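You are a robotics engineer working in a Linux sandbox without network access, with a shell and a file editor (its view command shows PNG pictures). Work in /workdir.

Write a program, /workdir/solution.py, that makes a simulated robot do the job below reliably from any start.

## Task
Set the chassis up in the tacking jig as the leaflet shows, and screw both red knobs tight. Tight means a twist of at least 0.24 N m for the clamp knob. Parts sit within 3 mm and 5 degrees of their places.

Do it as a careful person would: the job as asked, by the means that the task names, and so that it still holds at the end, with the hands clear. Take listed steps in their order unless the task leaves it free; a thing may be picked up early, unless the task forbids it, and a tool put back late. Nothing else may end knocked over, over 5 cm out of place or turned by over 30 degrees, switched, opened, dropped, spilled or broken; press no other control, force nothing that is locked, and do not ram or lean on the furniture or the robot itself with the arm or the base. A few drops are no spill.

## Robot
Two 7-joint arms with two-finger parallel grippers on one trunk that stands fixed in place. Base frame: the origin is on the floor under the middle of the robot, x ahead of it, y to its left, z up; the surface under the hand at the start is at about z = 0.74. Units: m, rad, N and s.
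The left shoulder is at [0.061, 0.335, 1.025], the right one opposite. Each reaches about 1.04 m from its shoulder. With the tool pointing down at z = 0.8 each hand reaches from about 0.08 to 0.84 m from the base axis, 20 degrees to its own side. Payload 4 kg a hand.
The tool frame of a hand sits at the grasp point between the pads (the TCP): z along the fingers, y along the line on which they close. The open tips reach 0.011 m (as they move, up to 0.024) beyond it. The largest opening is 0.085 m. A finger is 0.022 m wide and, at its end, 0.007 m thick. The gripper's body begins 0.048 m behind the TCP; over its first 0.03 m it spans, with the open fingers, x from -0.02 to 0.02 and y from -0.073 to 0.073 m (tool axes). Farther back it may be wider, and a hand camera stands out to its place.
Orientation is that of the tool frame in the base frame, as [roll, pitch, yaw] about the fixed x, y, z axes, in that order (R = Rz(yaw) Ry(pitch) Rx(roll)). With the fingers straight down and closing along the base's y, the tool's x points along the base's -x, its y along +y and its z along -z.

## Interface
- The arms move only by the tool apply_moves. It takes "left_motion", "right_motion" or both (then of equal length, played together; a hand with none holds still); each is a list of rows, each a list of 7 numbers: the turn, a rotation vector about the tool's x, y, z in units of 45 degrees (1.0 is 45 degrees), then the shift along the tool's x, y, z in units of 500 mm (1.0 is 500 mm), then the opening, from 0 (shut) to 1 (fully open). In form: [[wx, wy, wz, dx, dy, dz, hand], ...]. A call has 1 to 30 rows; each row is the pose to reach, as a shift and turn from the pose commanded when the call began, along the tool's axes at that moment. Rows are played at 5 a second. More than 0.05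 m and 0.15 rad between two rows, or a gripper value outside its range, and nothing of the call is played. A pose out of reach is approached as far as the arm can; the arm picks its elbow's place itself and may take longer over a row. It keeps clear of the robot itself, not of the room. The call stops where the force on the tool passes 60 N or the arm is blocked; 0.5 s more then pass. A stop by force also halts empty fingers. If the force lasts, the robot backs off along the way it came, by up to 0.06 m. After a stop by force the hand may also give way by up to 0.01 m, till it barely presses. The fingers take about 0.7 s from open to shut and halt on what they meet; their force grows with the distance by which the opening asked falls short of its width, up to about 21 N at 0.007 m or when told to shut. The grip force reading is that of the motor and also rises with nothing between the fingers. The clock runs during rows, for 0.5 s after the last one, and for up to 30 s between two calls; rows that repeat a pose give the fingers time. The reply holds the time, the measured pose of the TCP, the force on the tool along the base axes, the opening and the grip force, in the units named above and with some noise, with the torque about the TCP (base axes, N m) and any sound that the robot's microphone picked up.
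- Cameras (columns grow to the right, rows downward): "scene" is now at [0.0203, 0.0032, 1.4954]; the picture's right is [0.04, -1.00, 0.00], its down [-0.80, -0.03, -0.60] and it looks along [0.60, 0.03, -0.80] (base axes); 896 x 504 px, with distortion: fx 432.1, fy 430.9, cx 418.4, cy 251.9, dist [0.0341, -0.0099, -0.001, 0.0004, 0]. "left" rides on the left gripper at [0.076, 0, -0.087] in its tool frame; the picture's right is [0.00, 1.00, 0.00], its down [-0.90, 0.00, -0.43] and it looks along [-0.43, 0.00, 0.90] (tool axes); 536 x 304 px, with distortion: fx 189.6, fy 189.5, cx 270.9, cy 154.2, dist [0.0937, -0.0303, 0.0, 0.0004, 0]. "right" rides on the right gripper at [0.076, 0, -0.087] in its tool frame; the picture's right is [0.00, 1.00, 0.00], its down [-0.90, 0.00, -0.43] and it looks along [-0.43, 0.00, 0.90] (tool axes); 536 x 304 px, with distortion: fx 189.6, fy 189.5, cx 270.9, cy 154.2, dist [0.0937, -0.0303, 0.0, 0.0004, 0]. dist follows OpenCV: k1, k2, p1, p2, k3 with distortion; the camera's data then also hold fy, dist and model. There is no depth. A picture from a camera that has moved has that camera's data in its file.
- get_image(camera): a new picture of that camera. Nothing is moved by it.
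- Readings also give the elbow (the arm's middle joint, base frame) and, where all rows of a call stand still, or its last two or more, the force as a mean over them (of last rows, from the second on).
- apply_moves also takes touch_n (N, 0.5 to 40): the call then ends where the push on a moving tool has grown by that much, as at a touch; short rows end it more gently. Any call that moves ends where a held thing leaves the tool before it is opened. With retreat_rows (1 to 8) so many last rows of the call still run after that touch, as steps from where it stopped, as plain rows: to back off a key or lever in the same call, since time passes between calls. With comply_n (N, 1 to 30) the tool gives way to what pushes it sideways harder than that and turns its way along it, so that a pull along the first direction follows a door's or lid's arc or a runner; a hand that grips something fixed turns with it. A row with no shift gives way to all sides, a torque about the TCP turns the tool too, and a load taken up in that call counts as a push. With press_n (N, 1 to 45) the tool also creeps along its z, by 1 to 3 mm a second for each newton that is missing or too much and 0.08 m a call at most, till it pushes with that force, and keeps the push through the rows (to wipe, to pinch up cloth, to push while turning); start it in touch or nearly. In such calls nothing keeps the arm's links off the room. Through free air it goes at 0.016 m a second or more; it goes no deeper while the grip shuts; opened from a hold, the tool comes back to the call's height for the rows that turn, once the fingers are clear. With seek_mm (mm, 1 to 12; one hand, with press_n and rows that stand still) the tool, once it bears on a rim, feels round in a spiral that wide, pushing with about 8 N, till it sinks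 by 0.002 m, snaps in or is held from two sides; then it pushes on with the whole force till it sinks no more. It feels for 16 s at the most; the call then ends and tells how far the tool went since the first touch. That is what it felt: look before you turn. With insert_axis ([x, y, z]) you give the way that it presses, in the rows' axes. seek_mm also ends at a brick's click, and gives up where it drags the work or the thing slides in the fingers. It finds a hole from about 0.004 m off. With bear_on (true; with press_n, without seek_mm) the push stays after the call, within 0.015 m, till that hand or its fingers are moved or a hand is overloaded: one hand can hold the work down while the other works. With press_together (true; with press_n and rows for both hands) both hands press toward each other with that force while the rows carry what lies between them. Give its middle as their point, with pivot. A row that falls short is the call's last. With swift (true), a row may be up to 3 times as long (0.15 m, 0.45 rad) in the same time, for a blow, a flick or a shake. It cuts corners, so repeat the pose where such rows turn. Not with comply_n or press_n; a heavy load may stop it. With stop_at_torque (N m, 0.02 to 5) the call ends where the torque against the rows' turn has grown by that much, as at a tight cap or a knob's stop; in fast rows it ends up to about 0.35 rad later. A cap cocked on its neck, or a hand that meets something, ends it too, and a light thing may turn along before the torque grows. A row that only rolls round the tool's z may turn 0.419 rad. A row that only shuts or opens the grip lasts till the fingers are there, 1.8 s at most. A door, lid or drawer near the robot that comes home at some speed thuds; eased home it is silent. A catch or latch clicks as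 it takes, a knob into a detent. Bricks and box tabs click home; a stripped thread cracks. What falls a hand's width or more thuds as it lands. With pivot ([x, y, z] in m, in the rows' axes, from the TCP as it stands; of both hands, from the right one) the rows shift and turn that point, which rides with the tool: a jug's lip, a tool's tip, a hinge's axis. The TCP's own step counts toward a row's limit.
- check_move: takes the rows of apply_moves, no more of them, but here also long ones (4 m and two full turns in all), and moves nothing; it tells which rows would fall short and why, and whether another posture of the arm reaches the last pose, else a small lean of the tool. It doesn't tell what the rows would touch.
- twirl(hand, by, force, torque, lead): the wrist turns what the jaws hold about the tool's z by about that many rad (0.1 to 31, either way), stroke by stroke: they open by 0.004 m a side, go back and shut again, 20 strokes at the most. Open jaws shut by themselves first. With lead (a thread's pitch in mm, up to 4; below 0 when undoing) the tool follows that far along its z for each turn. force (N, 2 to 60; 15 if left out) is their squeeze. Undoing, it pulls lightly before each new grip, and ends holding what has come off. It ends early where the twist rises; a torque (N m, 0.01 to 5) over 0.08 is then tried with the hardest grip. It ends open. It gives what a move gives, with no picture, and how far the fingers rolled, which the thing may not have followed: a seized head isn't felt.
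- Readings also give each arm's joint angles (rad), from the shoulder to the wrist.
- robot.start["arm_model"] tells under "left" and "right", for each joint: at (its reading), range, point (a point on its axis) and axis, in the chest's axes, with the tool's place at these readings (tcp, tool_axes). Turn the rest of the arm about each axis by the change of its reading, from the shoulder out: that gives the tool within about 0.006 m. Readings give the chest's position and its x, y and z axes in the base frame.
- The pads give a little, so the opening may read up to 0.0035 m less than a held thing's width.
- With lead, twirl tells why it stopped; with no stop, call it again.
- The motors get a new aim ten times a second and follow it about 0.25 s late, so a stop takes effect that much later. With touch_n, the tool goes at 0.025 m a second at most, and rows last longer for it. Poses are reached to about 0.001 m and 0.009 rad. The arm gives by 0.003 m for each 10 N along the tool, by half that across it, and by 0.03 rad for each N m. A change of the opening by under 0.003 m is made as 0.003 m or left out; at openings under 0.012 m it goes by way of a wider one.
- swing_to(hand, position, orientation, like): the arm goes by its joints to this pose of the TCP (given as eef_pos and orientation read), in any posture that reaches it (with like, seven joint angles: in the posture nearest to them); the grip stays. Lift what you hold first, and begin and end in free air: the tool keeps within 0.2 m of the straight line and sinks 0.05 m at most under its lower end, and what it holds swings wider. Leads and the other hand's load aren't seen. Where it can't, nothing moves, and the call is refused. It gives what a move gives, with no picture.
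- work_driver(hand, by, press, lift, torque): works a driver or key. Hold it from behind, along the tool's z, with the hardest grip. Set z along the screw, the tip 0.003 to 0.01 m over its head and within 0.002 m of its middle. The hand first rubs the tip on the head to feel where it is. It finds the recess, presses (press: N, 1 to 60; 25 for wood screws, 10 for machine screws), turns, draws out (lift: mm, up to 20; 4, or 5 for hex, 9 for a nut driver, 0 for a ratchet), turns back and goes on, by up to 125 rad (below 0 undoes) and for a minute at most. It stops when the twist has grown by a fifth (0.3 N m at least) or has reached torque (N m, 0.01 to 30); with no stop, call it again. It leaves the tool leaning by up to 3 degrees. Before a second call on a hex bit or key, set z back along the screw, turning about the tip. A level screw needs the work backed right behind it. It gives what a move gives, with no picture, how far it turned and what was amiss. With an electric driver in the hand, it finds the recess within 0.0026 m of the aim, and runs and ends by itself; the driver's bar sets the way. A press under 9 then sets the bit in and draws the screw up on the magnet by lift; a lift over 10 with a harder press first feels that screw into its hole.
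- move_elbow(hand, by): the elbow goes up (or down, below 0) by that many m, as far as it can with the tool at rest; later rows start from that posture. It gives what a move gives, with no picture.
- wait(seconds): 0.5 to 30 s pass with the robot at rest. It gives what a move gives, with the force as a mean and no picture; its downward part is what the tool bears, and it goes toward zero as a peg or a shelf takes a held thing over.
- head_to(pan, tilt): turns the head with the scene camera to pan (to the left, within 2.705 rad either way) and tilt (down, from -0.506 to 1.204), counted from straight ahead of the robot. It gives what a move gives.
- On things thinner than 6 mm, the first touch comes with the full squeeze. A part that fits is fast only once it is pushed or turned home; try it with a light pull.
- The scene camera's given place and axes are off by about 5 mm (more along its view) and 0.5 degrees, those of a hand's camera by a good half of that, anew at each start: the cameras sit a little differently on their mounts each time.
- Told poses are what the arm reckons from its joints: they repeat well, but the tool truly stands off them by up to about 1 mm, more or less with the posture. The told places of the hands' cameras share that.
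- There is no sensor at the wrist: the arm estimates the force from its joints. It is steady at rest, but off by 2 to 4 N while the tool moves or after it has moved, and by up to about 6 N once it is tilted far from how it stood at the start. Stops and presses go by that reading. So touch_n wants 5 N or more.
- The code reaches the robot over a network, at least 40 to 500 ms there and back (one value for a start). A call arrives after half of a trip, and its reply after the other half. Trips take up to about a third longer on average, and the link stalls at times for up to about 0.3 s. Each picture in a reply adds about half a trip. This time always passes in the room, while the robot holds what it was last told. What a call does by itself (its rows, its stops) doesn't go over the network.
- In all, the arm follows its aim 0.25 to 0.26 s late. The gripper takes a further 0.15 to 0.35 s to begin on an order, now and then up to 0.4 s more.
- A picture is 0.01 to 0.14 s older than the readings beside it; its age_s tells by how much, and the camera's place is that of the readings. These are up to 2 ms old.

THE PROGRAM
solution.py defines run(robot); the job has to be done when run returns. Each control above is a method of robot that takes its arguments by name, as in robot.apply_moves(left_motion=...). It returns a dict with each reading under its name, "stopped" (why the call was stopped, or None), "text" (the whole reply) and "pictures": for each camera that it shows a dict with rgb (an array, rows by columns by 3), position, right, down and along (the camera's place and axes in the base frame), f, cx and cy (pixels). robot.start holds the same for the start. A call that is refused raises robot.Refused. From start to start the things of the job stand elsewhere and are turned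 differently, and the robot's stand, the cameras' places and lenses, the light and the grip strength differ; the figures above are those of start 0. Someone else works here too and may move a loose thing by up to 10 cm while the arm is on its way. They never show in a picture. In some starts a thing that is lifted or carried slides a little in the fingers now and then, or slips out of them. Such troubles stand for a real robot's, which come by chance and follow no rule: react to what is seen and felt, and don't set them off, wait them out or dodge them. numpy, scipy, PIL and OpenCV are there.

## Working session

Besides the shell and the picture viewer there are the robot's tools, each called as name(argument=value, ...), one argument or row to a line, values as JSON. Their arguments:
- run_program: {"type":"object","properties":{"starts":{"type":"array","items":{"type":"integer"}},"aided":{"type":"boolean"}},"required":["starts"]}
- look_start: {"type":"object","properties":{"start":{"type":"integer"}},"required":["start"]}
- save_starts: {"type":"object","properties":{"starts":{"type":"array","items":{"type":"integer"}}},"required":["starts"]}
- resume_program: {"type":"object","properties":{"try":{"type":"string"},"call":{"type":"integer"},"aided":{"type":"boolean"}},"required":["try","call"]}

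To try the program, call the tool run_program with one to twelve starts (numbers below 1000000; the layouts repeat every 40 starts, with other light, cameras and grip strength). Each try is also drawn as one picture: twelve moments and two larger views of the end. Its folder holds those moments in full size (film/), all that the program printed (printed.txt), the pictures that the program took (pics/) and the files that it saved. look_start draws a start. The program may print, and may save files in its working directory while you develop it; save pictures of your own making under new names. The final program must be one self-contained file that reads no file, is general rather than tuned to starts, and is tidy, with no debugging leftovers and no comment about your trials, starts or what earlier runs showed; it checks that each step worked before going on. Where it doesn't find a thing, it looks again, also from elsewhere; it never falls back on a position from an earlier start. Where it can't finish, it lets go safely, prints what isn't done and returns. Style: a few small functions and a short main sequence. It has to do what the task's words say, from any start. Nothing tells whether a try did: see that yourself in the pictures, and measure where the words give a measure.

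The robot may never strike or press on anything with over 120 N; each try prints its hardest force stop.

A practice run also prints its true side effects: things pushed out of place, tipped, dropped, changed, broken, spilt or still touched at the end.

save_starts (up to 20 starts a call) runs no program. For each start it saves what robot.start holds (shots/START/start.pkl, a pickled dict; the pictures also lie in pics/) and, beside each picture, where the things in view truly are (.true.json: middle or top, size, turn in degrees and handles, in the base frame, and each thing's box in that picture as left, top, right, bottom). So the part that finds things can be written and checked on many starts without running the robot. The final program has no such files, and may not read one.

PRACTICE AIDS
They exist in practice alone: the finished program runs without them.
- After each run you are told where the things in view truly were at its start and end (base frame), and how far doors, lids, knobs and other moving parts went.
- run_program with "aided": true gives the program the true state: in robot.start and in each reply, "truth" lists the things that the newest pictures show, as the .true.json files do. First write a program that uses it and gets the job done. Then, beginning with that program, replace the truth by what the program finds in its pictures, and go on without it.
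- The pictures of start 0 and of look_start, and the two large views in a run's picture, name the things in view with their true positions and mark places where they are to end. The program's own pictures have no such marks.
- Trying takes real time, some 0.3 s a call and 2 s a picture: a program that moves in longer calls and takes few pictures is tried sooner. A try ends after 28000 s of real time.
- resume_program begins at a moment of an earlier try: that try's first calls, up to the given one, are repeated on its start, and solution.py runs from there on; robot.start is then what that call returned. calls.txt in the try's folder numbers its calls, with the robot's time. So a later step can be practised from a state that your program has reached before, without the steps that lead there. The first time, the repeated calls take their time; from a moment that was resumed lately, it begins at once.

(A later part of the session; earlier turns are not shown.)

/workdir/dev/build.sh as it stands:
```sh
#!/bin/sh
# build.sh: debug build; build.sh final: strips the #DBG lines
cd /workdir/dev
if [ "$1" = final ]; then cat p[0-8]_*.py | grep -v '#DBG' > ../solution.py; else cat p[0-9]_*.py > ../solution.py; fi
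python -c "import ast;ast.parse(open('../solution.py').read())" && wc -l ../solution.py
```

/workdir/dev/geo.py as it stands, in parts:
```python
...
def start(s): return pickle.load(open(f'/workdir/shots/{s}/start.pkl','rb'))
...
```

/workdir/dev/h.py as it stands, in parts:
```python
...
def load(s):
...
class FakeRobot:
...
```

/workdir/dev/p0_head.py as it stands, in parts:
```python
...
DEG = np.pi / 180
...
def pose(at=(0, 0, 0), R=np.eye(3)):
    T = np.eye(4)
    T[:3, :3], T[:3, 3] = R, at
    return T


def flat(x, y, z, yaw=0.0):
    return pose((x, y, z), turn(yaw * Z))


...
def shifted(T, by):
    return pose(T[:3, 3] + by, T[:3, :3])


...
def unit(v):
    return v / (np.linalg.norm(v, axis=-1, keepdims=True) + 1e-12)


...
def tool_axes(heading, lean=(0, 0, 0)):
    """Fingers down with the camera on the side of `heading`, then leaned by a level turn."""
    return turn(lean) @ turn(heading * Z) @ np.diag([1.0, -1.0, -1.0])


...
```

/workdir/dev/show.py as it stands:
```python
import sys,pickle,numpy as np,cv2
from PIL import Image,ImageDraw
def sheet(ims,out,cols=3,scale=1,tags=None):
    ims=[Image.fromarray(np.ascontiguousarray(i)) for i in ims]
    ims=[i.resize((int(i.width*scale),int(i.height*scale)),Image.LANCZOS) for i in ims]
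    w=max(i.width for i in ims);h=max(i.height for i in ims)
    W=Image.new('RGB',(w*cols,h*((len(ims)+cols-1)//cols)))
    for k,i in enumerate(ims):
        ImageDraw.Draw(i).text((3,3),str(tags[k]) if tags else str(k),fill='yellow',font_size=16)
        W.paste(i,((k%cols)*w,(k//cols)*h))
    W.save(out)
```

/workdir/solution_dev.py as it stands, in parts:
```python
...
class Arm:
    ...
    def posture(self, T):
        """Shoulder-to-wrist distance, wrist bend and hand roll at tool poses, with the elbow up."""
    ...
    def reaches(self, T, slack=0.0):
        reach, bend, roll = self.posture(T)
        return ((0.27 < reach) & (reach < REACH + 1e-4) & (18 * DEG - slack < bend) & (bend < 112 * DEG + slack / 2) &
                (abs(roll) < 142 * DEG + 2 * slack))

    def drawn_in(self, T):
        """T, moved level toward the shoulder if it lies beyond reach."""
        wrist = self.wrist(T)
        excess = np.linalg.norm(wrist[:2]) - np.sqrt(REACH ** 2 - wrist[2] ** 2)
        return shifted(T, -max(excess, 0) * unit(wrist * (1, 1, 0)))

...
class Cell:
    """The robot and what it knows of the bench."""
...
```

```bash
cd /workdir/dev; cat p7*.py p8*.py p9*.py; cat h.py
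```

```text
# ---------------------------------------------------------------- surveying

IN_RACK = [('wall', flat(-0.02, 0.057, 0.008)), ('wall', flat(-0.02, 0.019, 0.008)), ('divider', flat(-0.02, -0.019, 0.008)),
           ('divider', flat(-0.02, -0.057, 0.008)), ('spine', flat(0.064, 0, 0.008, np.pi / 2))]
ON_BLOCK = np.array([(0.026, -0.025, 0), (0.078, -0.025, 0)])


def find_jig(cell):
    """Finds the jig in the first pictures, and sets each hand's camera right by it."""
    pictures = cell.robot.start['pictures']
    views = [View(pictures['scene'])] + [View(pictures[arm.side], tool=arm.T) for arm in cell.arms]
    for arm in cell.arms:
        park(cell, arm)
    views.append(View(cell.robot.get_image(camera='scene')['pictures']['scene']))
    rough = search_bench(SHAPES['jig'].marks, views, TABLE + 0.02, range(-120, -59, 2))[1]
    found = []
    for arm in cell.arms:
        views = []
        for heading, ahead, aside in ((105, 35, 0), (50, 20, 25), (-20, 40, 0), (-80, 10, 0), (-140, 25, -15)):
            out = unit((rough[:3, 3] - arm.shoulder) * (1, 1, 0))
            R = tool_axes(arm.sign * heading * DEG, (ahead * np.cross(out, Z) + aside * arm.sign * out) * DEG)
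            T = pose(rough[:3, 3] - 0.17 * R[:, 2], R)
            travel(cell, arm, arm.drawn_in(shifted(T, Z * max(0.91 - T[2, 3], 0))))
            views.append(arm.look())
        T, share = calibrate(views, search_bench(SHAPES['jig'].marks, views, TABLE + 0.02, range(-120, -59, 2))[1])
        log('cal', arm.side, T[:3, 3] * 1000, yaw_of(T) / DEG, share, arm.mount * 1000)  #DBG
        if share < 0.6:
            raise Trouble('the jig was not found')
        found.append(T)
    cell.jig = flat(*(found[0] + found[1])[:3, 3] / 2, yaw_of(found[0] + found[1]))
    cell.things.append(Thing('jig', cell.jig))


def sweep(cell):
    """Views of the whole bench from both hands, high enough to clear anything on it."""
    views, rows = [], ((-0.22, 12), (-0.09, 18), (0.03, 25), (0.14, 38))
    for arm, columns in zip(cell.arms, ((-0.08, -0.32), (0.18, 0.42))):
        arm.opening = WIDE
        for right, order in zip(columns, (1, -1)):
            for ahead, lean in rows[::order]:
                T = pose(apply(cell.jig, (right, ahead, 0.17)), tool_axes(0, -Y * lean * DEG))
                travel(cell, arm, arm.drawn_in(T))
                views.append(arm.look())
    return views


def find_large(cell, kind, views, yaws, allowed, extra=()):
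    score, T = search_bench(np.vstack([SHAPES[kind].marks, *extra]), views, TABLE, yaws, allowed)
    if kind in ('rack', 'block', 'channel'):
        T = fit_pose(kind, T, best_views(views, T[:3, 3], 5), (4, 4, 0, 0, 0, 2))[0]
    log('large', kind, round(score, 2), T[:2, 3], round(yaw_of(T) / DEG))  #DBG
    if score > 0.25:
        cell.things.append(Thing(kind, T))
        return T


def find_small(cell, kind, views, spots):
    """Adds the missing parts of a kind from among the spots; looks closely where the views leave doubt."""
    def new(found):
        kept = [thing for thing in cell.things if thing.kind == kind]
        for score, T in sorted(found, key=lambda f: -f[0]):
            part = Thing(kind, T)
            if score > 0.3 and all(np.linalg.norm(part.middle - other.middle) > 0.015 for other in kept):
                kept.append(part)
                yield score, part

    heights, missing = height_map(cell.things), 2 - sum(thing.kind == kind for thing in cell.things)
    found = list(new(recognise(kind, spot, views, cell.things, heights) for spot in spots))
    log('small', kind, [(round(s, 2), p.middle, round(tilt_of(p.T) / DEG)) for s, p in found[:4]])  #DBG
    scores = [score for score, _ in found] + [0] * 3
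    if scores[missing - 1] < max(0.6, scores[missing] + 0.12):
        again = []
        for score, part in found[:missing + 3]:
            if score < 0.68:
                arm = nearer_arm(cell, part.middle)
                close = close_views(cell, arm, part.middle, facing_axes(arm, part.middle), 0.11)
                score, part.T = recognise(kind, part.middle[:2], close, cell.things, heights)
            again.append((score, part.T))
        found = list(new(again))
        log('  close', kind, [(round(s, 2), p.middle, round(tilt_of(p.T) / DEG)) for s, p in found])  #DBG
    cell.things += [part for score, part in found[:missing] if score > 0.42]


def survey(cell):
    """Looks over the bench and finds anew everything that is not yet in its place."""
    views = sweep(cell)
    cell.things = [thing for thing in cell.things if thing.placed or thing.kind == 'jig']
    right, ahead, _ = np.moveaxis(apply(inverse(cell.jig), level(TABLE)), -1, 0)
    bench = (abs(right - 0.03) < 0.62) & (-0.37 < ahead) & (ahead < 0.41)

    def bare(margin):
        return bench & (height_at(height_map(cell.things, margin), BENCH) < TABLE + MM)

    find_large(cell, 'leaflet', views, range(-110, -69, 2), bench & (0.12 < ahead) & (ahead < 0.3))
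    blue = cv2.GaussianBlur(colour_maps(views, TABLE + 0.04)['blue'], (0, 0), 12)
    find_large(cell, 'bin', views, range(-120, -59, 3), bench * ramp(blue, 0.2, 0.8))
    screens = [thing for thing in cell.things if thing.kind in ('leaflet', 'bin')]
    rack = find_large(cell, 'rack', views, range(0, 360, 3), bare(0.03), [carried(T, SHAPES[kind].marks[::3]) for kind, T in IN_RACK])
    block = find_large(cell, 'block', views, range(0, 360, 3), bare(0.03))
    if not any(thing.kind == 'channel' for thing in cell.things):
        find_large(cell, 'channel', views, range(0, 180, 3), bare(0.03))
    for kind, T in IN_RACK if rack is not None else ():
        T, share = fit_pose(kind, rack @ T, best_views(views, rack[:3, 3], 4), (2, 2, 0, 0, 0, 1), (3, 2, 2))
        log('plate', kind, round(share, 2))  #DBG
        if share > 0.45:
            cell.things.append(Thing(kind, T))
    maps = [colour_maps(views, TABLE + z, screens) for z in (0.01, 0.028, 0.05)]
    allowed = bench & (height_at(height_map(screens, 0.006), BENCH) < TABLE + MM)
    for kind in MATERIAL:
        if sum(thing.kind == kind for thing in cell.things) < 2:
            spots = likely_spots(kind, maps, allowed, 12 if kind == 'pin' else 6)
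            if kind == 'washer' and block is not None:
                spots = np.vstack([apply(block, ON_BLOCK)[:, :2], spots])
            find_small(cell, kind, views, spots)


# ---------------------------------------------------------------- handling parts

def seats(right, ahead, height, yaw=0):
    return [flat(s * right * MM, s * ahead * MM, height * MM, (yaw + 90 - 90 * s) * DEG) for s in ((-1, 1) if right else (1,))]


# The leaflet's steps: the part, its seats on the jig, and how far above its seat it first meets the others.
STEPS = [('bar', seats(72, 0, -4, 90), 0.004), ('pin', seats(48, 24, -12), 0.012), ('channel', seats(0, 0, 8), 0.024),
         ('boss', seats(48, 24, 10), 0.022), ('wall', seats(72, 0, 10, 90), 0.038), ('divider', seats(24, 0, 10, 90), 0.038),
         ('spine', seats(0, 0, 10), 0.038), ('post', seats(134, 0, -12), 0.012), ('strap', seats(105, 0, 48), 0.032),
         ('washer', seats(104, 0, 58), 0.022), ('knob', seats(104, 0, 62), 0.018)]
RELEASE_ABOVE = {'washer': 0.003, 'knob': 0.018}
TOUCH = 7


def look_again(cell, part, plan):
    """Finds the part closely from where the hand will come down on it."""
    arm, others = plan.arm, cell.besides(part)
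    arm.opening = max(plan.opening, 0.04)
    views = close_views(cell, arm, part.middle, plan.pick[:3, :3], 0.075 if part.kind in MATERIAL else 0.11)
    if part.kind in MATERIAL:
        score, T = recognise(part.kind, part.middle[:2], views, others, height_map(others))
    else:
        T, score = fit_pose(part.kind, part.T, views, (3, 3, 0.3, 0, 0, 2), (5, 3, 2, 2), near(others, part.middle, 0.05))
    log('again', part.kind, round(score, 2), (Thing(part.kind, T).middle - part.middle) * 1000, 'tilt', round(tilt_of(T) / DEG), len(views))  #DBG
    if score < 0.42:
        raise Trouble(f'the {part.kind} is no longer where it was')
    part.T = T


def take(cell, part, plan):
    arm, width = plan.arm, GRIPS[part.kind][0] * MM
    arm.opening = plan.opening
    depth = apply(part.T, SHAPES[part.kind].cloud)[:, 2].max() - apply(plan.pick, gripper(round(arm.opening / MM))[0].cloud)[:, 2].min()
    travel(cell, arm, arm.drawn_in(shifted(plan.pick, Z * (depth + 0.008))))
    stopped = arm.move(plan.pick, 0.005, touch_n=TOUCH)
    log('down', (arm.T[:3, 3] - plan.pick[:3, 3]) * 1000, stopped)  #DBG
    if arm.T[2, 3] > plan.pick[2, 3] + 0.002:
        raise Trouble(f'the fingers met something beside the {part.kind}')
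    arm.grip(0)
    log('gap', arm.gap, arm.force)  #DBG
    if not max(width - 0.004, 0.001) < arm.gap < width + 0.0025:
        raise Trouble(f'the fingers missed the {part.kind}')
    hold = inverse(arm.T) @ part.T
    arm.load, arm.hold = part, shifted(hold, Y * ((inverse(plan.pick) @ part.T)[1, 3] - hold[1, 3]))
    drive(arm, arm.between(arm.aim, shifted(arm.aim, Z * 0.02), 0.005))


def check_hold(arm, view):
    """Measures how the load sits in the fingers."""
    kind = arm.load.kind
    spread = (2, 0.7, 0.7, 3, 2, 1) if kind == 'channel' else (1.5, 0.7, 0.5, 0.5, 2, 0.7)
    T, share = fit_pose(kind, arm.T @ arm.hold, [view], spread, (6, 4, 3, 2, 2), axes=arm.T[:3, :3])
    hold = inverse(arm.T) @ T
    log('hold', round(share, 2), (apply(hold, SHAPES[kind].middle) - apply(arm.hold, SHAPES[kind].middle)) * 1000, turn_of(hold[:3, :3] @ arm.hold[:3, :3].T) / DEG, arm.gap)  #DBG
    keep(view, kind, T, 'hold')  #DBG
    arm.hold = hold


def line_up(cell, arm, target, entry):
    """Brings the load just over its way in; gives the target as this arm sees it there."""
    jig, views = cell.jig, []
    for height in (entry + 0.03, entry + 0.006):
        T = arm.drawn_in(shifted(jig @ inverse(cell.jig) @ target, Z * height) @ inverse(arm.hold))
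        drive(arm, arm.between(arm.aim, T, 0.01)) if views else travel(cell, arm, T)
        views.append(arm.look())
        check_hold(arm, views[-1])
        hiding = [thing for thing in cell.things if thing.placed] + [Thing(arm.load.kind, arm.T @ arm.hold)]
        jig, share = fit_pose('jig', cell.jig, views, (2, 2, 0.7, 0.1, 0.1, 0.3), (5, 3, 2, 2), hiding)
        log('jig', round(share, 2), (jig @ inverse(cell.jig) @ target - target)[:3, 3] * 1000, (yaw_of(jig) - yaw_of(cell.jig)) / DEG)  #DBG
    return jig @ inverse(cell.jig) @ target


def lower(arm, target, start):
    """Lowers the load from `start` above the target until it touches; gives how far above the target it then is."""
    T = target @ inverse(arm.hold)
    drive(arm, arm.between(arm.aim, arm.drawn_in(shifted(T, Z * start)), 0.005))
    stopped = arm.move(shifted(T, -Z * 1.5 * MM), 0.003, touch_n=TOUCH)
    log('lower', (arm.T @ arm.hold - target)[:3, 3] * 1000, turn_of(arm.T[:3, :3] @ T[:3, :3].T) / DEG, arm.force, str(stopped)[:40])  #DBG
    return arm.T[2, 3] - T[2, 3]


def feel_in(arm, target):
    down = -arm.aim[2, :3]
    arm.play([arm.aim] * 3, press_n=10, seek_mm=3, insert_axis=down.tolist())
    log('seek', (arm.T @ arm.hold - target)[:3, 3] * 1000, arm.force, arm.reply['stopped'], arm.reply['text'][:260])  #DBG
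    return (arm.T @ arm.hold - target)[2, 3]


def let_go(arm, opening):
    part = arm.load
    part.T = arm.T @ arm.hold
    arm.load = None
    arm.grip(opening)
    drive(arm, arm.between(arm.aim, shifted(arm.aim, Z * 0.03), 0.01))


def screw_tight(arm):
    for _ in range(8):
        arm.follow(arm.robot.twirl(hand=arm.side, by=31, lead=1.25, torque=0.3))
        log('twirl', arm.T[:3, 3], arm.reply['stopped'], arm.reply['text'][:400])  #DBG
        if arm.reply['stopped']:
            break


def check_seat(cell, arm, part, seat):
    views = close_views(cell, arm, apply(seat, SHAPES[part.kind].middle), arm.aim[:3, :3], 0.09)
    others = [thing for thing in cell.besides(part) if thing.placed or thing.kind == 'jig']
    T, share = fit_pose(part.kind, seat, views, (2, 2, 2, 3, 3, 3), (4, 3, 2, 2), others)
    log('seat', part.kind, round(share, 2), (Thing(part.kind, T).middle - Thing(part.kind, seat).middle) * 1000, turn_of(T[:3, :3] @ seat[:3, :3].T) / DEG)  #DBG
    keep(views[-1], part.kind, T, 'seat')  #DBG
    part.T, part.placed = seat, True


def transfer(cell, part, target, entry=None, **wishes):
    """Takes the part to a target on the table or, with an entry height, to its seat in the jig."""
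    aim = shifted(target, Z * RELEASE_ABOVE.get(part.kind, 0)) if entry else target
    plan = plan_transfer(cell.arms, part, aim, cell.besides(part), **wishes)
    look_again(cell, part, plan)
    plan = plan_transfer([plan.arm], part, aim, cell.besides(part), **wishes)
    if plan is None:
        return
    arm = plan.arm
    log('PLAN', part.kind, arm.side, round(plan.cost, 2), 'lean', np.arcsin([plan.pick[2, 0], plan.place[2, 0]]) / DEG, 'head', round(yaw_of(plan.pick) / DEG), round(yaw_of(plan.place) / DEG), (inverse(part.T) @ plan.pick)[:3, 3] * 1000, 'to', target[:3, 3], arm.reply['time'])  #DBG
    aim = plan.place @ inverse(plan.pick) @ part.T
    take(cell, part, plan)
    if entry is None:
        travel(cell, arm, arm.drawn_in(shifted(aim, Z * 0.025) @ inverse(arm.hold)))
        check_hold(arm, arm.look())
        lower(arm, aim, 0.008)
        let_go(arm, plan.opening)
        part.T = flat(*part.T[:2, 3], TABLE, yaw_of(target))
        return
    way_in = entry - RELEASE_ABOVE.get(part.kind, 0)
    aim = line_up(cell, arm, aim, way_in)
    short = lower(arm, aim, way_in + 0.003)
    if short > 2 * MM or part.kind == 'knob':
        short = feel_in(arm, aim)
    if part.kind == 'knob':
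        screw_tight(arm)
    let_go(arm, plan.opening)
    check_seat(cell, arm, part, target)


def free_spots(cell, part):
    """Bare places on the table that both arms reach, the handiest first."""
    bare = height_at(height_map(cell.besides(part)), BENCH) < TABLE + MM
    room = cv2.distanceTransform(bare.astype(np.uint8), cv2.DIST_L2, 5) * CELL - SHAPES[part.kind].radius
    cost = np.linalg.norm(BENCH - (0.46, 0), axis=2) + 4 * np.maximum(0.055 - room, 0) + (BENCH[..., 0] < cell.jig[0, 3] - 0.29) + (room < 0.015)
    for _ in range(4):
        spot = BENCH[np.unravel_index(cost.argmin(), cost.shape)]
        cost[np.linalg.norm(BENCH - spot, axis=2) < 0.08] = np.inf
        yield spot


def find_stopover(cell, part, goal=None, **wishes):
    """A pose on the table to which the part can be brought, and from which it can go on to the goal."""
    others, options = cell.besides(part), []
    for spot in free_spots(cell, part):
        for yaw in [0] if part.kind in ROUND else range(0, 360 if part.kind == 'strap' else 180, 45):
            stop = flat(*spot, TABLE, yaw * DEG)
            plans = [plan_transfer(cell.arms, part, stop, others, 45 * DEG)]
            if plans[0] and goal is not None:
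                plans.append(plan_transfer(cell.arms, Thing(part.kind, stop), goal, others, **wishes))
            if all(plans):
                options.append((sum(plan.cost for plan in plans), plans[-1].cost, stop))
        if options:
            return min(options, key=lambda option: option[0])[1:]
    return np.inf, None


def upright_grips(poses):
    return (poses[:, 2, 2] < -np.cos(5 * DEG)) & (abs(poses[:, 0, 3]) < 2 * MM)


def on_jig(cell, part):
    return (abs(apply(inverse(cell.jig), part.middle)[:2]) < (0.16, 0.08)).all()


def advance(cell, kind, seat, entry):
    """Does the next thing that brings a part of this kind to the seat."""
    if not cell.loose(kind):
        raise Trouble(f'no {kind} was found')
    goal = cell.jig @ seat
    part = min(cell.loose(kind), key=lambda part: np.linalg.norm(part.middle - goal[:3, 3]))
    for other in cell.loose():
        if other is not part and on_jig(cell, other):
            return transfer(cell, other, find_stopover(cell, other)[1], easy_lean=45 * DEG)
    wishes = {'allowed': upright_grips} if kind == 'knob' else {}
    aim = shifted(goal, Z * RELEASE_ABOVE.get(kind, 0))
    plan = plan_transfer(cell.arms, part, aim, cell.besides(part), **wishes)
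    if kind not in PLATES and (plan is None or plan.cost > 1.6):
        cost, stop = find_stopover(cell, part, aim, **wishes)
        if stop is not None and (plan is None or cost < plan.cost - 1):
            return transfer(cell, part, stop, easy_lean=45 * DEG)
    if plan is None:
        raise Trouble(f'no grip was found for the {kind}')
    transfer(cell, part, goal, entry, **wishes)


def run(robot):
    cell = Cell(robot)
    start_log(cell)  #DBG
    try:
        find_jig(cell)
        survey(cell)
        for kind, places, entry in STEPS:
            for k, seat in enumerate(places):
                for _ in range(6):
                    if sum(thing.placed and thing.kind == kind for thing in cell.things) <= k:
                        advance(cell, kind, seat, entry)
        for arm in cell.arms:
            park(cell, arm)
    except Trouble as trouble:
        print(trouble)
    finally:  #DBG
        end_log(cell)  #DBG


import pickle, time, os  #DBG
np.set_printoptions(precision=2, suppress=True, linewidth=200)  #DBG
KEPT, LOOKS, STATE = [], [], {}  #DBG
def log(*a):  #DBG
    with open('log.txt', 'a') as f: print(f'[{len(LOOKS)}]', *[round(float(x), 4) if isinstance(x, (float, np.floating)) else x for x in a], file=f)  #DBG
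def keep(view, kind, T, tag): KEPT.append((getattr(view, 'index', -1), kind, T.copy(), tag))  #DBG
def start_log(cell):  #DBG
    STATE['t0'] = time.time(); plain = Arm.look  #DBG
    def look(arm):  #DBG
        v = plain(arm); v.index = len(LOOKS)  #DBG
        LOOKS.append(dict(rgb=v.rgb.astype(np.uint8), told=v.told, focal=v.focal, centre=v.centre, dist=v.dist, mount=arm.mount, tool=v.tool, gap=v.gap, side=arm.side, hold=arm.hold, load=arm.load and arm.load.kind, things=[(t.kind, t.T, t.placed) for t in cell.things], reply={k: x for k, x in arm.reply.items() if k.startswith(arm.side) or k == 'time'}))  #DBG
        return v  #DBG
    Arm.look = look  #DBG
def end_log(cell):  #DBG
    pickle.dump((LOOKS, KEPT, cell.jig), open('looks.pkl', 'wb')); log('END', round(time.time() - STATE['t0']))  #DBG
    print('placed', sum(t.placed for t in cell.things), 'jig', cell.jig is not None and cell.jig[:2, 3] * 1000)  #DBG
import pickle,json,time,sys,glob,os
sys.path.insert(0,'/workdir/dev')
from show import sheet
exec(compile(''.join(open(f).read() for f in sorted(glob.glob('/workdir/dev/p[0-9]_*.py'))),'/workdir/solution_dev.py','exec'))
open('/workdir/solution_dev.py','w').write(''.join(open(f).read() for f in sorted(glob.glob('/workdir/dev/p[0-9]_*.py'))))
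np.set_printoptions(precision=3,suppress=True,linewidth=170)
NAMES={'chassis channel':'channel','spine plate':'spine','vented end wall':'wall','arched divider':'divider','copper backing bar':'bar','locating pin':'pin','weld boss':'boss','heel post':'post','clamp strap':'strap','thick washer':'washer','clamp knob':'knob'}
STARTS=[0,5,7,9,10,15,18,22,24,25,26,38,39]
def load(s):
    f=[f for f in sorted(glob.glob(f'/workdir/runs/01[0-2]_start{s}/shots.pkl'))][-1]
    S=pickle.load(open(f,'rb')); mounts={k:np.zeros(6) for k in ('left','right','scene')}
    V=[]; truth=[]
    for p in S:
        v=View(p,mounts[p['side']],p['T'],p['gap']); v.side=p['side']; v.tag=p['tag']; V.append(v)
        for t in p['truth'] or []:
            k=NAMES.get(t['name'],t['name'])
            if not any(u['kind']==k and np.allclose(u['centre'],t['centre'],atol=0.004) for u in truth): truth.append(dict(t,kind=k))
    return V,truth
def overlay(v,P,scale=4,margin=10,size=None):
    u=v.project(P); lo=np.maximum(u.min(0)-margin,0).astype(int); hi=np.minimum(u.max(0)+margin,v.size).astype(int)
    if size: scale=size/max(hi-lo)
    im=cv2.resize(v.rgb[lo[1]:hi[1],lo[0]:hi[0]].astype(np.uint8),None,fx=scale,fy=scale,interpolation=cv2.INTER_CUBIC)
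    for p in (u-lo+.5)*scale-.5: cv2.circle(im,(int(p[0]*16),int(p[1]*16)),14,(255,0,255),-1,cv2.LINE_AA,4)
    return im
def loadcal(s):
    V,truth=load(s); out,m=pickle.load(open(f'/tmp/cal{s}.pkl','rb'))
    for v in V: v.mount[:]=m[v.side]
    return V,truth,out
def rect(v,o,ex,ey,w,h,res=0.001,step=0.05):
    a=np.arange(-w/2,w/2,res); b=np.arange(-h/2,h/2,res); A,B=np.meshgrid(a,b)
    im=sample(v.rgb,v.project(np.array(o)+A[...,None]*ex+B[...,None]*ey)).astype(np.uint8)
    for k in range(-20,21):
        x=int(round((k*step+w/2)/res)); y=int(round((k*step+h/2)/res)); c=(255,0,0) if k==0 else (0,255,255)
        if 0<=x<im.shape[1]: im[::5,x]=c
        if 0<=y<im.shape[0]: im[y,::5]=c
    return im
class FakeRobot:
    def __init__(s,st): s.start=pickle.load(open(f'/workdir/shots/{st}/start.pkl','rb'))
```

View /workdir/start0/pics/000_scene.png

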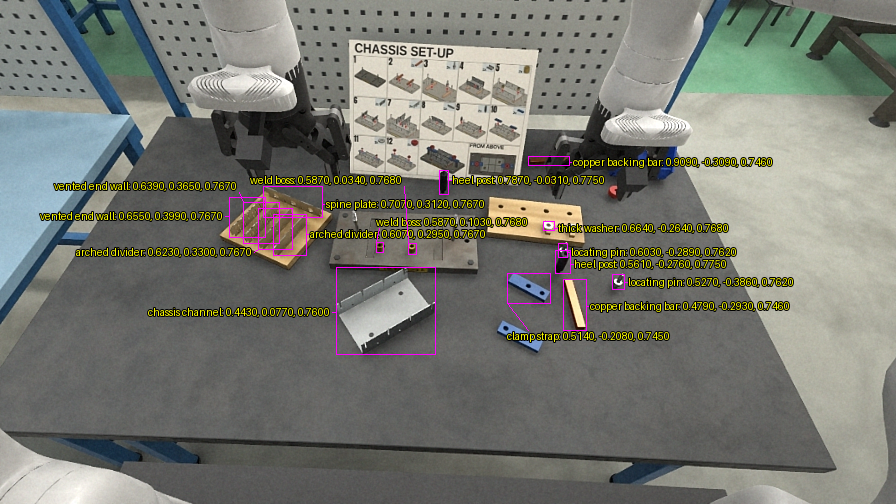

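```bash
cd /workdir/dev; cat > t6.py <<'E'
from h import *
r=FakeRobot(0) if False else None
class R: pass
r=R(); r.start=pickle.load(open('/workdir/shots/0/start.pkl','rb'))
cell=Cell(r)
for x in (0.62,0.72):
  for y in (-0.05,0.15):
    rough=flat(x,y,0.76)
    for arm in cell.arms:
        o=[]
        for heading, ahead, aside in ((105, 15, 0), (55, 20, 20), (-10, 28, 0), (-60, 10, -15), (-115, 20, 0)):
            out = unit((rough[:3, 3] - arm.shoulder) * (1, 1, 0))
            Rr = tool_axes(arm.sign * heading * DEG, (ahead * np.cross(out, Z) + aside * arm.sign * out) * DEG)
            T = pose(rough[:3, 3] - 0.17 * Rr[:, 2], Rr)
            T=arm.drawn_in(shifted(T, Z * max(0.91 - T[2, 3], 0)))
            p=arm.posture(T); o.append(f'{p[0]:.2f} b{p[1]/DEG:3.0f} r{p[2]/DEG:4.0f} {int(arm.reaches(T))}')
        print(x,y,arm.side[0],' | '.join(o))
E
python t6.py; grep -n "def run" -A45 x_survey.py | head -90
```

```text
0.62 -0.05 l 0.59 b 51 r 140 1 | 0.57 b 50 r 126 1 | 0.48 b 22 r  25 1 | 0.64 b 67 r -43 1 | 0.55 b 40 r -80 1
0.62 -0.05 r 0.54 b 46 r-132 1 | 0.52 b 46 r-124 1 | 0.44 b 17 r -17 0 | 0.59 b 61 r  55 1 | 0.50 b 35 r  88 1
0.62 0.15 l 0.51 b 42 r 123 1 | 0.48 b 44 r 121 1 | 0.40 b 14 r   8 0 | 0.56 b 57 r -66 1 | 0.46 b 32 r -97 1
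0.62 0.15 r 0.65 b 60 r-146 0 | 0.62 b 56 r-126 1 | 0.54 b 28 r -31 1 | 0.70 b 78 r  32 1 | 0.61 b 47 r  74 1
0.72 -0.05 l 0.67 b 64 r 135 1 | 0.64 b 59 r 113 1 | 0.56 b 31 r  20 1 | 0.72 b 84 r -41 1 | 0.63 b 50 r -85 1
0.72 -0.05 r 0.63 b 57 r-128 1 | 0.60 b 54 r-111 1 | 0.52 b 26 r -13 1 | 0.68 b 73 r  52 1 | 0.59 b 45 r  92 1
0.72 0.15 l 0.59 b 52 r 121 1 | 0.57 b 50 r 107 1 | 0.49 b 22 r   6 1 | 0.64 b 68 r -62 1 | 0.55 b 41 r -99 1
0.72 0.15 r 0.72 b 80 r-141 1 | 0.70 b 68 r-112 1 | 0.62 b 38 r -26 1 | 0.73 b 88 r  33 1 | 0.68 b 60 r  79 1
3:def run(robot):
4-    t0=time.time()
5-    shots=[]
6-    orig=robot.get_image
7-    arms=[Arm(robot,s) for s in ('left','right')]
8-    def look(a,tag):
9-        r=robot.get_image(camera=a.side); p=r['pictures'][a.side]; p.update(tag=tag,side=a.side,T=a.T.copy(),gap=a.gap,truth=r.get('truth')); shots.append(p)
10-        return View(p,a.mount,a.T,a.gap)
11-    def go(a,T):
12-        s=a.move(T)
13-        if s or np.linalg.norm(a.T[:3,3]-T[:3,3])>0.003: print('short',a.side,T[:3,3],a.T[:3,3]-T[:3,3],a.reply[a.side+'_joint angles'],s)
14-    def park(a): go(a,pose([0.28,a.sign*0.52,1.0],tool_axes(a.sign*30*DEG)))
15-    st=[View(robot.start['pictures']['scene'])]+[View(robot.start['pictures'][a.side],tool=a.T) for a in arms]
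16-    sc,jig=search_bench(SHAPES['jig'].marks,st,0.76,np.arange(-120,-59,2)*DEG)
17-    park(arms[1])
18-    for a in arms:
19-        for y,rows in ((0.13,((0.40,12),(0.53,18),(0.65,25),(0.76,40))),(0.37,((0.76,40),(0.65,25),(0.53,18),(0.40,12)))):
20-            for x,lean in rows:
21-                T=pose([x,a.sign*y,0.93],tool_axes(0,-Y*lean*DEG))
22-                if not a.reaches(T): print('unreach',x,y,a.posture(T))
23-                go(a,T); look(a,'survey')
24-        P=a.viewpoints(jig[:3,3],0.27)
25-        P=P[(P[:,2,3]>0.9)&(P[:,0,3]<jig[0,3]+0.08)&(P[:,2,2]<-0.75)]
26-        chosen=[a.aim]
27-        for k in range(4):
28-            far=np.min([np.linalg.norm(P[:,:3,:3]-C[:3,:3],axis=(1,2)) for C in chosen],axis=0)
29-            chosen.append(P[far.argmax()])
30-        for T in sorted(chosen[1:],key=lambda T:a.sign*a.posture(T)[2]):
31-            go(a,T); look(a,'cal')
32-        park(a)
33-    r=robot.get_image(camera='scene'); p=r['pictures']['scene']; p.update(tag='scene',side='scene',T=None,gap=0,truth=r.get('truth')); shots.append(p)
34-    pickle.dump(shots,open('shots.pkl','wb'))
35-    print(round(time.time()-t0),arms[1].reply['time'])
```

```bash
cd /workdir/dev; sed -i 's/((105, 35, 0), (50, 20, 25), (-20, 40, 0), (-80, 10, 0), (-140, 25, -15))/((95, 15, 0), (50, 20, 20), (-10, 20, 0), (-60, 10, -15), (-115, 20, 0))/' p7_survey.py; ./build.sh; for s in $(seq 0 39); do python - <<E
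import json
t=json.load(open('/workdir/shots/$s/pics/000_scene.true.json')) if False else None
E
break; done; ls ../shots/1 ../shots/1/*
```

```text
1212 ../solution.py
../shots/1/start.pkl

../shots/1:
pics
start.pkl

../shots/1/pics:
000_left.json
000_left.png
000_left.true.json
000_right.json
000_right.png
000_right.true.json
000_scene.json
000_scene.png
000_scene.true.json
```

run_program(
  starts=[1,2,3,4],
)

```text
start 1: the program ran to its end; ended at 307 s after 137 calls; force stops 0; side effects: none; picture: runs/012_start1/film.png
truly, at the start (base frame, m): chassis channel middle [0.438, 0.05, 0.76], turned -83.0 degrees; spine plate middle [0.691, 0.373, 0.767], turned -86.0 degrees; vented end wall middle [0.603, 0.424, 0.767], turned 4.0 degrees; arched divider middle [0.609, 0.348, 0.767], turned 4.0 degrees; arched divider middle [0.612, 0.31, 0.767], turned 4.0 degrees; vented end wall middle [0.606, 0.386, 0.767], turned 4.0 degrees; copper backing bar middle [0.537, -0.417, 0.746], turned -2.0 degrees; locating pin middle [0.742, -0.018, 0.762], turned 33.0 degrees; weld boss middle [0.642, 0.035, 0.768], turned -149.0 degrees; heel post middle [0.759, 0.043, 0.775], turned -21.0 degrees; clamp strap middle [0.744, -0.471, 0.745], turned 27.0 degrees; thick washer middle [0.699, -0.276, 0.768], turned -90.0 degrees; copper backing bar middle [0.878, -0.287, 0.746], turned 97.0 degrees; locating pin middle [0.572, -0.155, 0.762], turned -5.0 degrees; weld boss middle [0.64, -0.202, 0.748], turned -32.0 degrees; heel post middle [0.607, -0.325, 0.775], turned 6.0 degrees
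truly, at the end (base frame, m): chassis channel middle [0.438, 0.05, 0.76], turned -83.0 degrees; spine plate middle [0.691, 0.373, 0.767], turned -86.0 degrees; vented end wall middle [0.603, 0.424, 0.767], turned 4.0 degrees; arched divider middle [0.609, 0.348, 0.767], turned 4.0 degrees; arched divider middle [0.612, 0.31, 0.767], turned 4.0 degrees; vented end wall middle [0.606, 0.386, 0.767], turned 4.0 degrees; copper backing bar middle [0.622, -0.022, 0.764], turned 90.0 degrees; locating pin middle [0.742, -0.018, 0.762], turned 33.0 degrees; weld boss middle [0.332, -0.009, 0.748], turned -164.0 degrees; heel post middle [0.759, 0.043, 0.775], turned -21.0 degrees; clamp strap middle [0.744, -0.471, 0.745], turned 27.0 degrees; thick washer middle [0.699, -0.276, 0.768], turned -90.0 degrees; copper backing bar middle [0.622, 0.122, 0.764], turned 90.0 degrees; locating pin middle [0.572, -0.155, 0.762], turned -5.0 degrees; weld boss middle [0.64, -0.202, 0.748], turned -32.0 degrees; heel post middle [0.607, -0.325, 0.775], turned 6.0 degrees
the right arm did not get through: out of reach
placed 1 jig [620.77  49.19]

start 2: the program ran to its end; ended at 152 s after 65 calls; force stops 0; side effects: none; picture: runs/012_start2/film.png
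truly, at the start (base frame, m): chassis channel middle [0.442, 0.14, 0.76], turned 168.0 degrees; spine plate middle [0.748, 0.335, 0.767], turned -74.0 degrees; vented end wall middle [0.651, 0.366, 0.767], turned 16.0 degrees; arched divider middle [0.673, 0.293, 0.767], turned 16.0 degrees; arched divider middle [0.683, 0.257, 0.767], turned 16.0 degrees; vented end wall middle [0.662, 0.33, 0.767], turned 16.0 degrees; copper backing bar middle [0.791, 0.003, 0.746], turned -29.0 degrees; locating pin middle [0.538, -0.15, 0.762], turned 46.0 degrees; weld boss middle [0.561, -0.303, 0.748], turned 153.0 degrees; heel post middle [0.812, -0.083, 0.775], turned 98.0 degrees; clamp strap middle [0.627, -0.273, 0.745], turned -66.0 degrees; thick washer middle [0.749, -0.326, 0.768], turned -90.0 degrees; copper backing bar middle [0.483, -0.007, 0.746], turned 32.0 degrees; locating pin middle [0.811, -0.443, 0.762], turned 155.0 degrees; weld boss middle [0.681, -0.245, 0.748], turned -156.0 degrees; heel post middle [0.823, -0.158, 0.775], turned -88.0 degrees
truly, at the end (base frame, m): chassis channel middle [0.442, 0.14, 0.76], turned 168.0 degrees; spine plate middle [0.748, 0.335, 0.767], turned -74.0 degrees; vented end wall middle [0.651, 0.366, 0.767], turned 16.0 degrees; arched divider middle [0.673, 0.293, 0.767], turned 16.0 degrees; arched divider middle [0.683, 0.257, 0.767], turned 16.0 degrees; vented end wall middle [0.662, 0.33, 0.767], turned 16.0 degrees; copper backing bar middle [0.791, 0.003, 0.746], turned -29.0 degrees; locating pin middle [0.538, -0.15, 0.762], turned 46.0 degrees; weld boss middle [0.561, -0.303, 0.748], turned 153.0 degrees; heel post middle [0.812, -0.083, 0.775], turned 98.0 degrees; clamp strap middle [0.627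, -0.273, 0.745], turned -66.0 degrees; thick washer middle [0.749, -0.326, 0.768], turned -90.0 degrees; copper backing bar middle [0.483, -0.007, 0.746], turned 32.0 degrees; locating pin middle [0.811, -0.443, 0.762], turned 155.0 degrees; weld boss middle [0.681, -0.245, 0.748], turned -156.0 degrees; heel post middle [0.823, -0.158, 0.775], turned -88.0 degrees
no grip was found for the bar
placed 0 jig [670.11  -0.36]

start 3: the program ran to its end; ended at 219 s after 103 calls; force stops 0; side effects: none; picture: runs/012_start3/film.png
truly, at the start (base frame, m): chassis channel middle [0.535, 0.374, 0.76], turned -137.0 degrees; spine plate middle [0.804, 0.378, 0.767], turned -84.0 degrees; vented end wall middle [0.715, 0.426, 0.767], turned 6.0 degrees; arched divider middle [0.723, 0.351, 0.767], turned 6.0 degrees; arched divider middle [0.727, 0.313, 0.767], turned 6.0 degrees; vented end wall middle [0.719, 0.388, 0.767], turned 6.0 degrees; copper backing bar middle [0.447, -0.083, 0.746], turned -73.0 degrees; locating pin middle [0.54, -0.418, 0.762], turned 151.0 degrees; weld boss middle [0.706, -0.403, 0.748], turned 137.0 degrees; heel post middle [0.731, -0.027, 0.775], turned -37.0 degrees; clamp strap middle [0.357, -0.352, 0.745], turned -74.0 degrees; thick washer middle [0.67, -0.274, 0.768], turned -86.0 degrees; copper backing bar middle [0.573, -0.274, 0.746], turned 139.0 degrees; locating pin middle [0.409, -0.228, 0.762], turned -46.0 degrees; weld boss middle [0.515, -0.204, 0.748], turned 98.0 degrees; heel post middle [0.77, -0.183, 0.775], turned -16.0 degrees
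truly, at the end (base frame, m): chassis channel middle [0.535, 0.374, 0.76], turned -137.0 degrees; spine plate middle [0.804, 0.378, 0.767], turned -84.0 degrees; vented end wall middle [0.715, 0.426, 0.767], turned 6.0 degrees; arched divider middle [0.723, 0.351, 0.767], turned 6.0 degrees; arched divider middle [0.727, 0.313, 0.767], turned 6.0 degrees; vented end wall middle [0.719, 0.388, 0.767], turned 6.0 degrees; copper backing bar middle [0.62, 0.122, 0.762], turned -90.0 degrees; locating pin middle [0.54, -0.418, 0.762], turned 151.0 degrees; weld boss middle [0.706, -0.403, 0.748], turned 137.0 degrees; heel post middle [0.731, -0.027, 0.775], turned -37.0 degrees; clamp strap middle [0.357, -0.352, 0.745], turned -74.0 degrees; thick washer middle [0.67, -0.274, 0.768], turned -86.0 degrees; copper backing bar middle [0.622, -0.022, 0.764], turned 90.0 degrees; locating pin middle [0.409, -0.228, 0.762], turned -46.0 degrees; weld boss middle [0.515, -0.204, 0.748], turned 98.0 degrees; heel post middle [0.77, -0.183, 0.775], turned -16.0 degrees
the right arm did not get through: out of reach
placed 2 jig [619.9   50.01]

start 4: the program crashed; ended at 216 s after 109 calls; force stops 0; side effects: none; picture: runs/012_start4/film.png
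truly, at the start (base frame, m): chassis channel middle [0.49, 0.331, 0.76], turned -64.0 degrees; spine plate middle [0.764, 0.344, 0.767], turned -85.0 degrees; vented end wall middle [0.675, 0.393, 0.767], turned 5.0 degrees; arched divider middle [0.682, 0.317, 0.767], turned 5.0 degrees; arched divider middle [0.686, 0.279, 0.767], turned 5.0 degrees; vented end wall middle [0.678, 0.355, 0.767], turned 5.0 degrees; copper backing bar middle [0.496, -0.105, 0.746], turned 10.0 degrees; locating pin middle [0.757, 0.007, 0.762], turned 32.0 degrees; weld boss middle [0.614, -0.243, 0.748], turned -108.0 degrees; heel post middle [0.595, -0.192, 0.775], turned -109.0 degrees; clamp strap middle [0.587, -0.368, 0.745], turned 130.0 degrees; thick washer middle [0.699, -0.276, 0.768], turned -90.0 degrees; copper backing bar middle [0.458, -0.006, 0.746], turned 100.0 degrees; locating pin middle [0.528, -0.295, 0.762], turned -93.0 degrees; weld boss middle [0.662, -0.255, 0.748], turned 16.0 degrees; heel post middle [0.829, -0.345, 0.775], turned 79.0 degrees
truly, at the end (base frame, m): chassis channel middle [0.49, 0.331, 0.76], turned -64.0 degrees; spine plate middle [0.764, 0.344, 0.767], turned -85.0 degrees; arched divider middle [0.682, 0.317, 0.767], turned 5.0 degrees; arched divider middle [0.686, 0.279, 0.767], turned 5.0 degrees; vented end wall middle [0.678, 0.355, 0.767], turned 5.0 degrees; copper backing bar middle [0.623, -0.022, 0.764], turned 90.0 degrees; locating pin middle [0.757, 0.007, 0.762], turned 32.0 degrees; weld boss middle [0.614, -0.243, 0.748], turned -108.0 degrees; heel post middle [0.595, -0.192, 0.775], turned -109.0 degrees; clamp strap middle [0.587, -0.368, 0.745], turned 130.0 degrees; thick washer middle [0.699,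 -0.276, 0.768], turned -90.0 degrees; copper backing bar middle [0.622, 0.122, 0.764], turned 90.0 degrees; locating pin middle [0.528, -0.295, 0.762], turned -93.0 degrees; weld boss middle [0.662, -0.255, 0.748], turned 16.0 degrees; heel post middle [0.829, -0.345, 0.775], turned 79.0 degrees; clamp strap middle [0.513, -0.211, 0.745], turned -167.0 degrees
placed 2 jig [618.45  50.88]
Traceback (most recent call last):
  File "solution.py", line 1188, in run
    advance(cell, kind, seat, entry)
    ~~~~~~~^^^^^^^^^^^^^^^^^^^^^^^^^
  File "solution.py", line 1175, in advance
    transfer(cell, part, goal, entry, **wishes)
    ~~~~~~~~^^^^^^^^^^^^^^^^^^^^^^^^^^^^^^^^^^^
  File "solution.py", line 1103, in transfer
    take(cell, part, plan)
    ~~~~^^^^^^^^^^^^^^^^^^
  File "solution.py", line 1013, in take
    stopped = arm.move(plan.pick, 0.005, touch_n=TOUCH)
  File "solution.py", line 529, in move
    return self.play(self.between(self.aim, T, step), **options)
           ~~~~~~~~~^^^^^^^^^^^^^^^^^^^^^^^^^^^^^^^^^^^^^^^^^^^^
  File "solution.py", line 518, in play
    self.follow(self.robot.apply_moves(**{f'{self.side}_motion': np.array(rows).tolist()}, **options))
                ~~~~~~~~~~~~~~~~~~~~~~^^^^^^^^^^^^^^^^^^^^^^^^^^^^^^^^^^^^^^^^^^^^^^^^^^^^^^^^^^^^^^^
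Refused: row 1 steps farther than a row can; nothing moved
```

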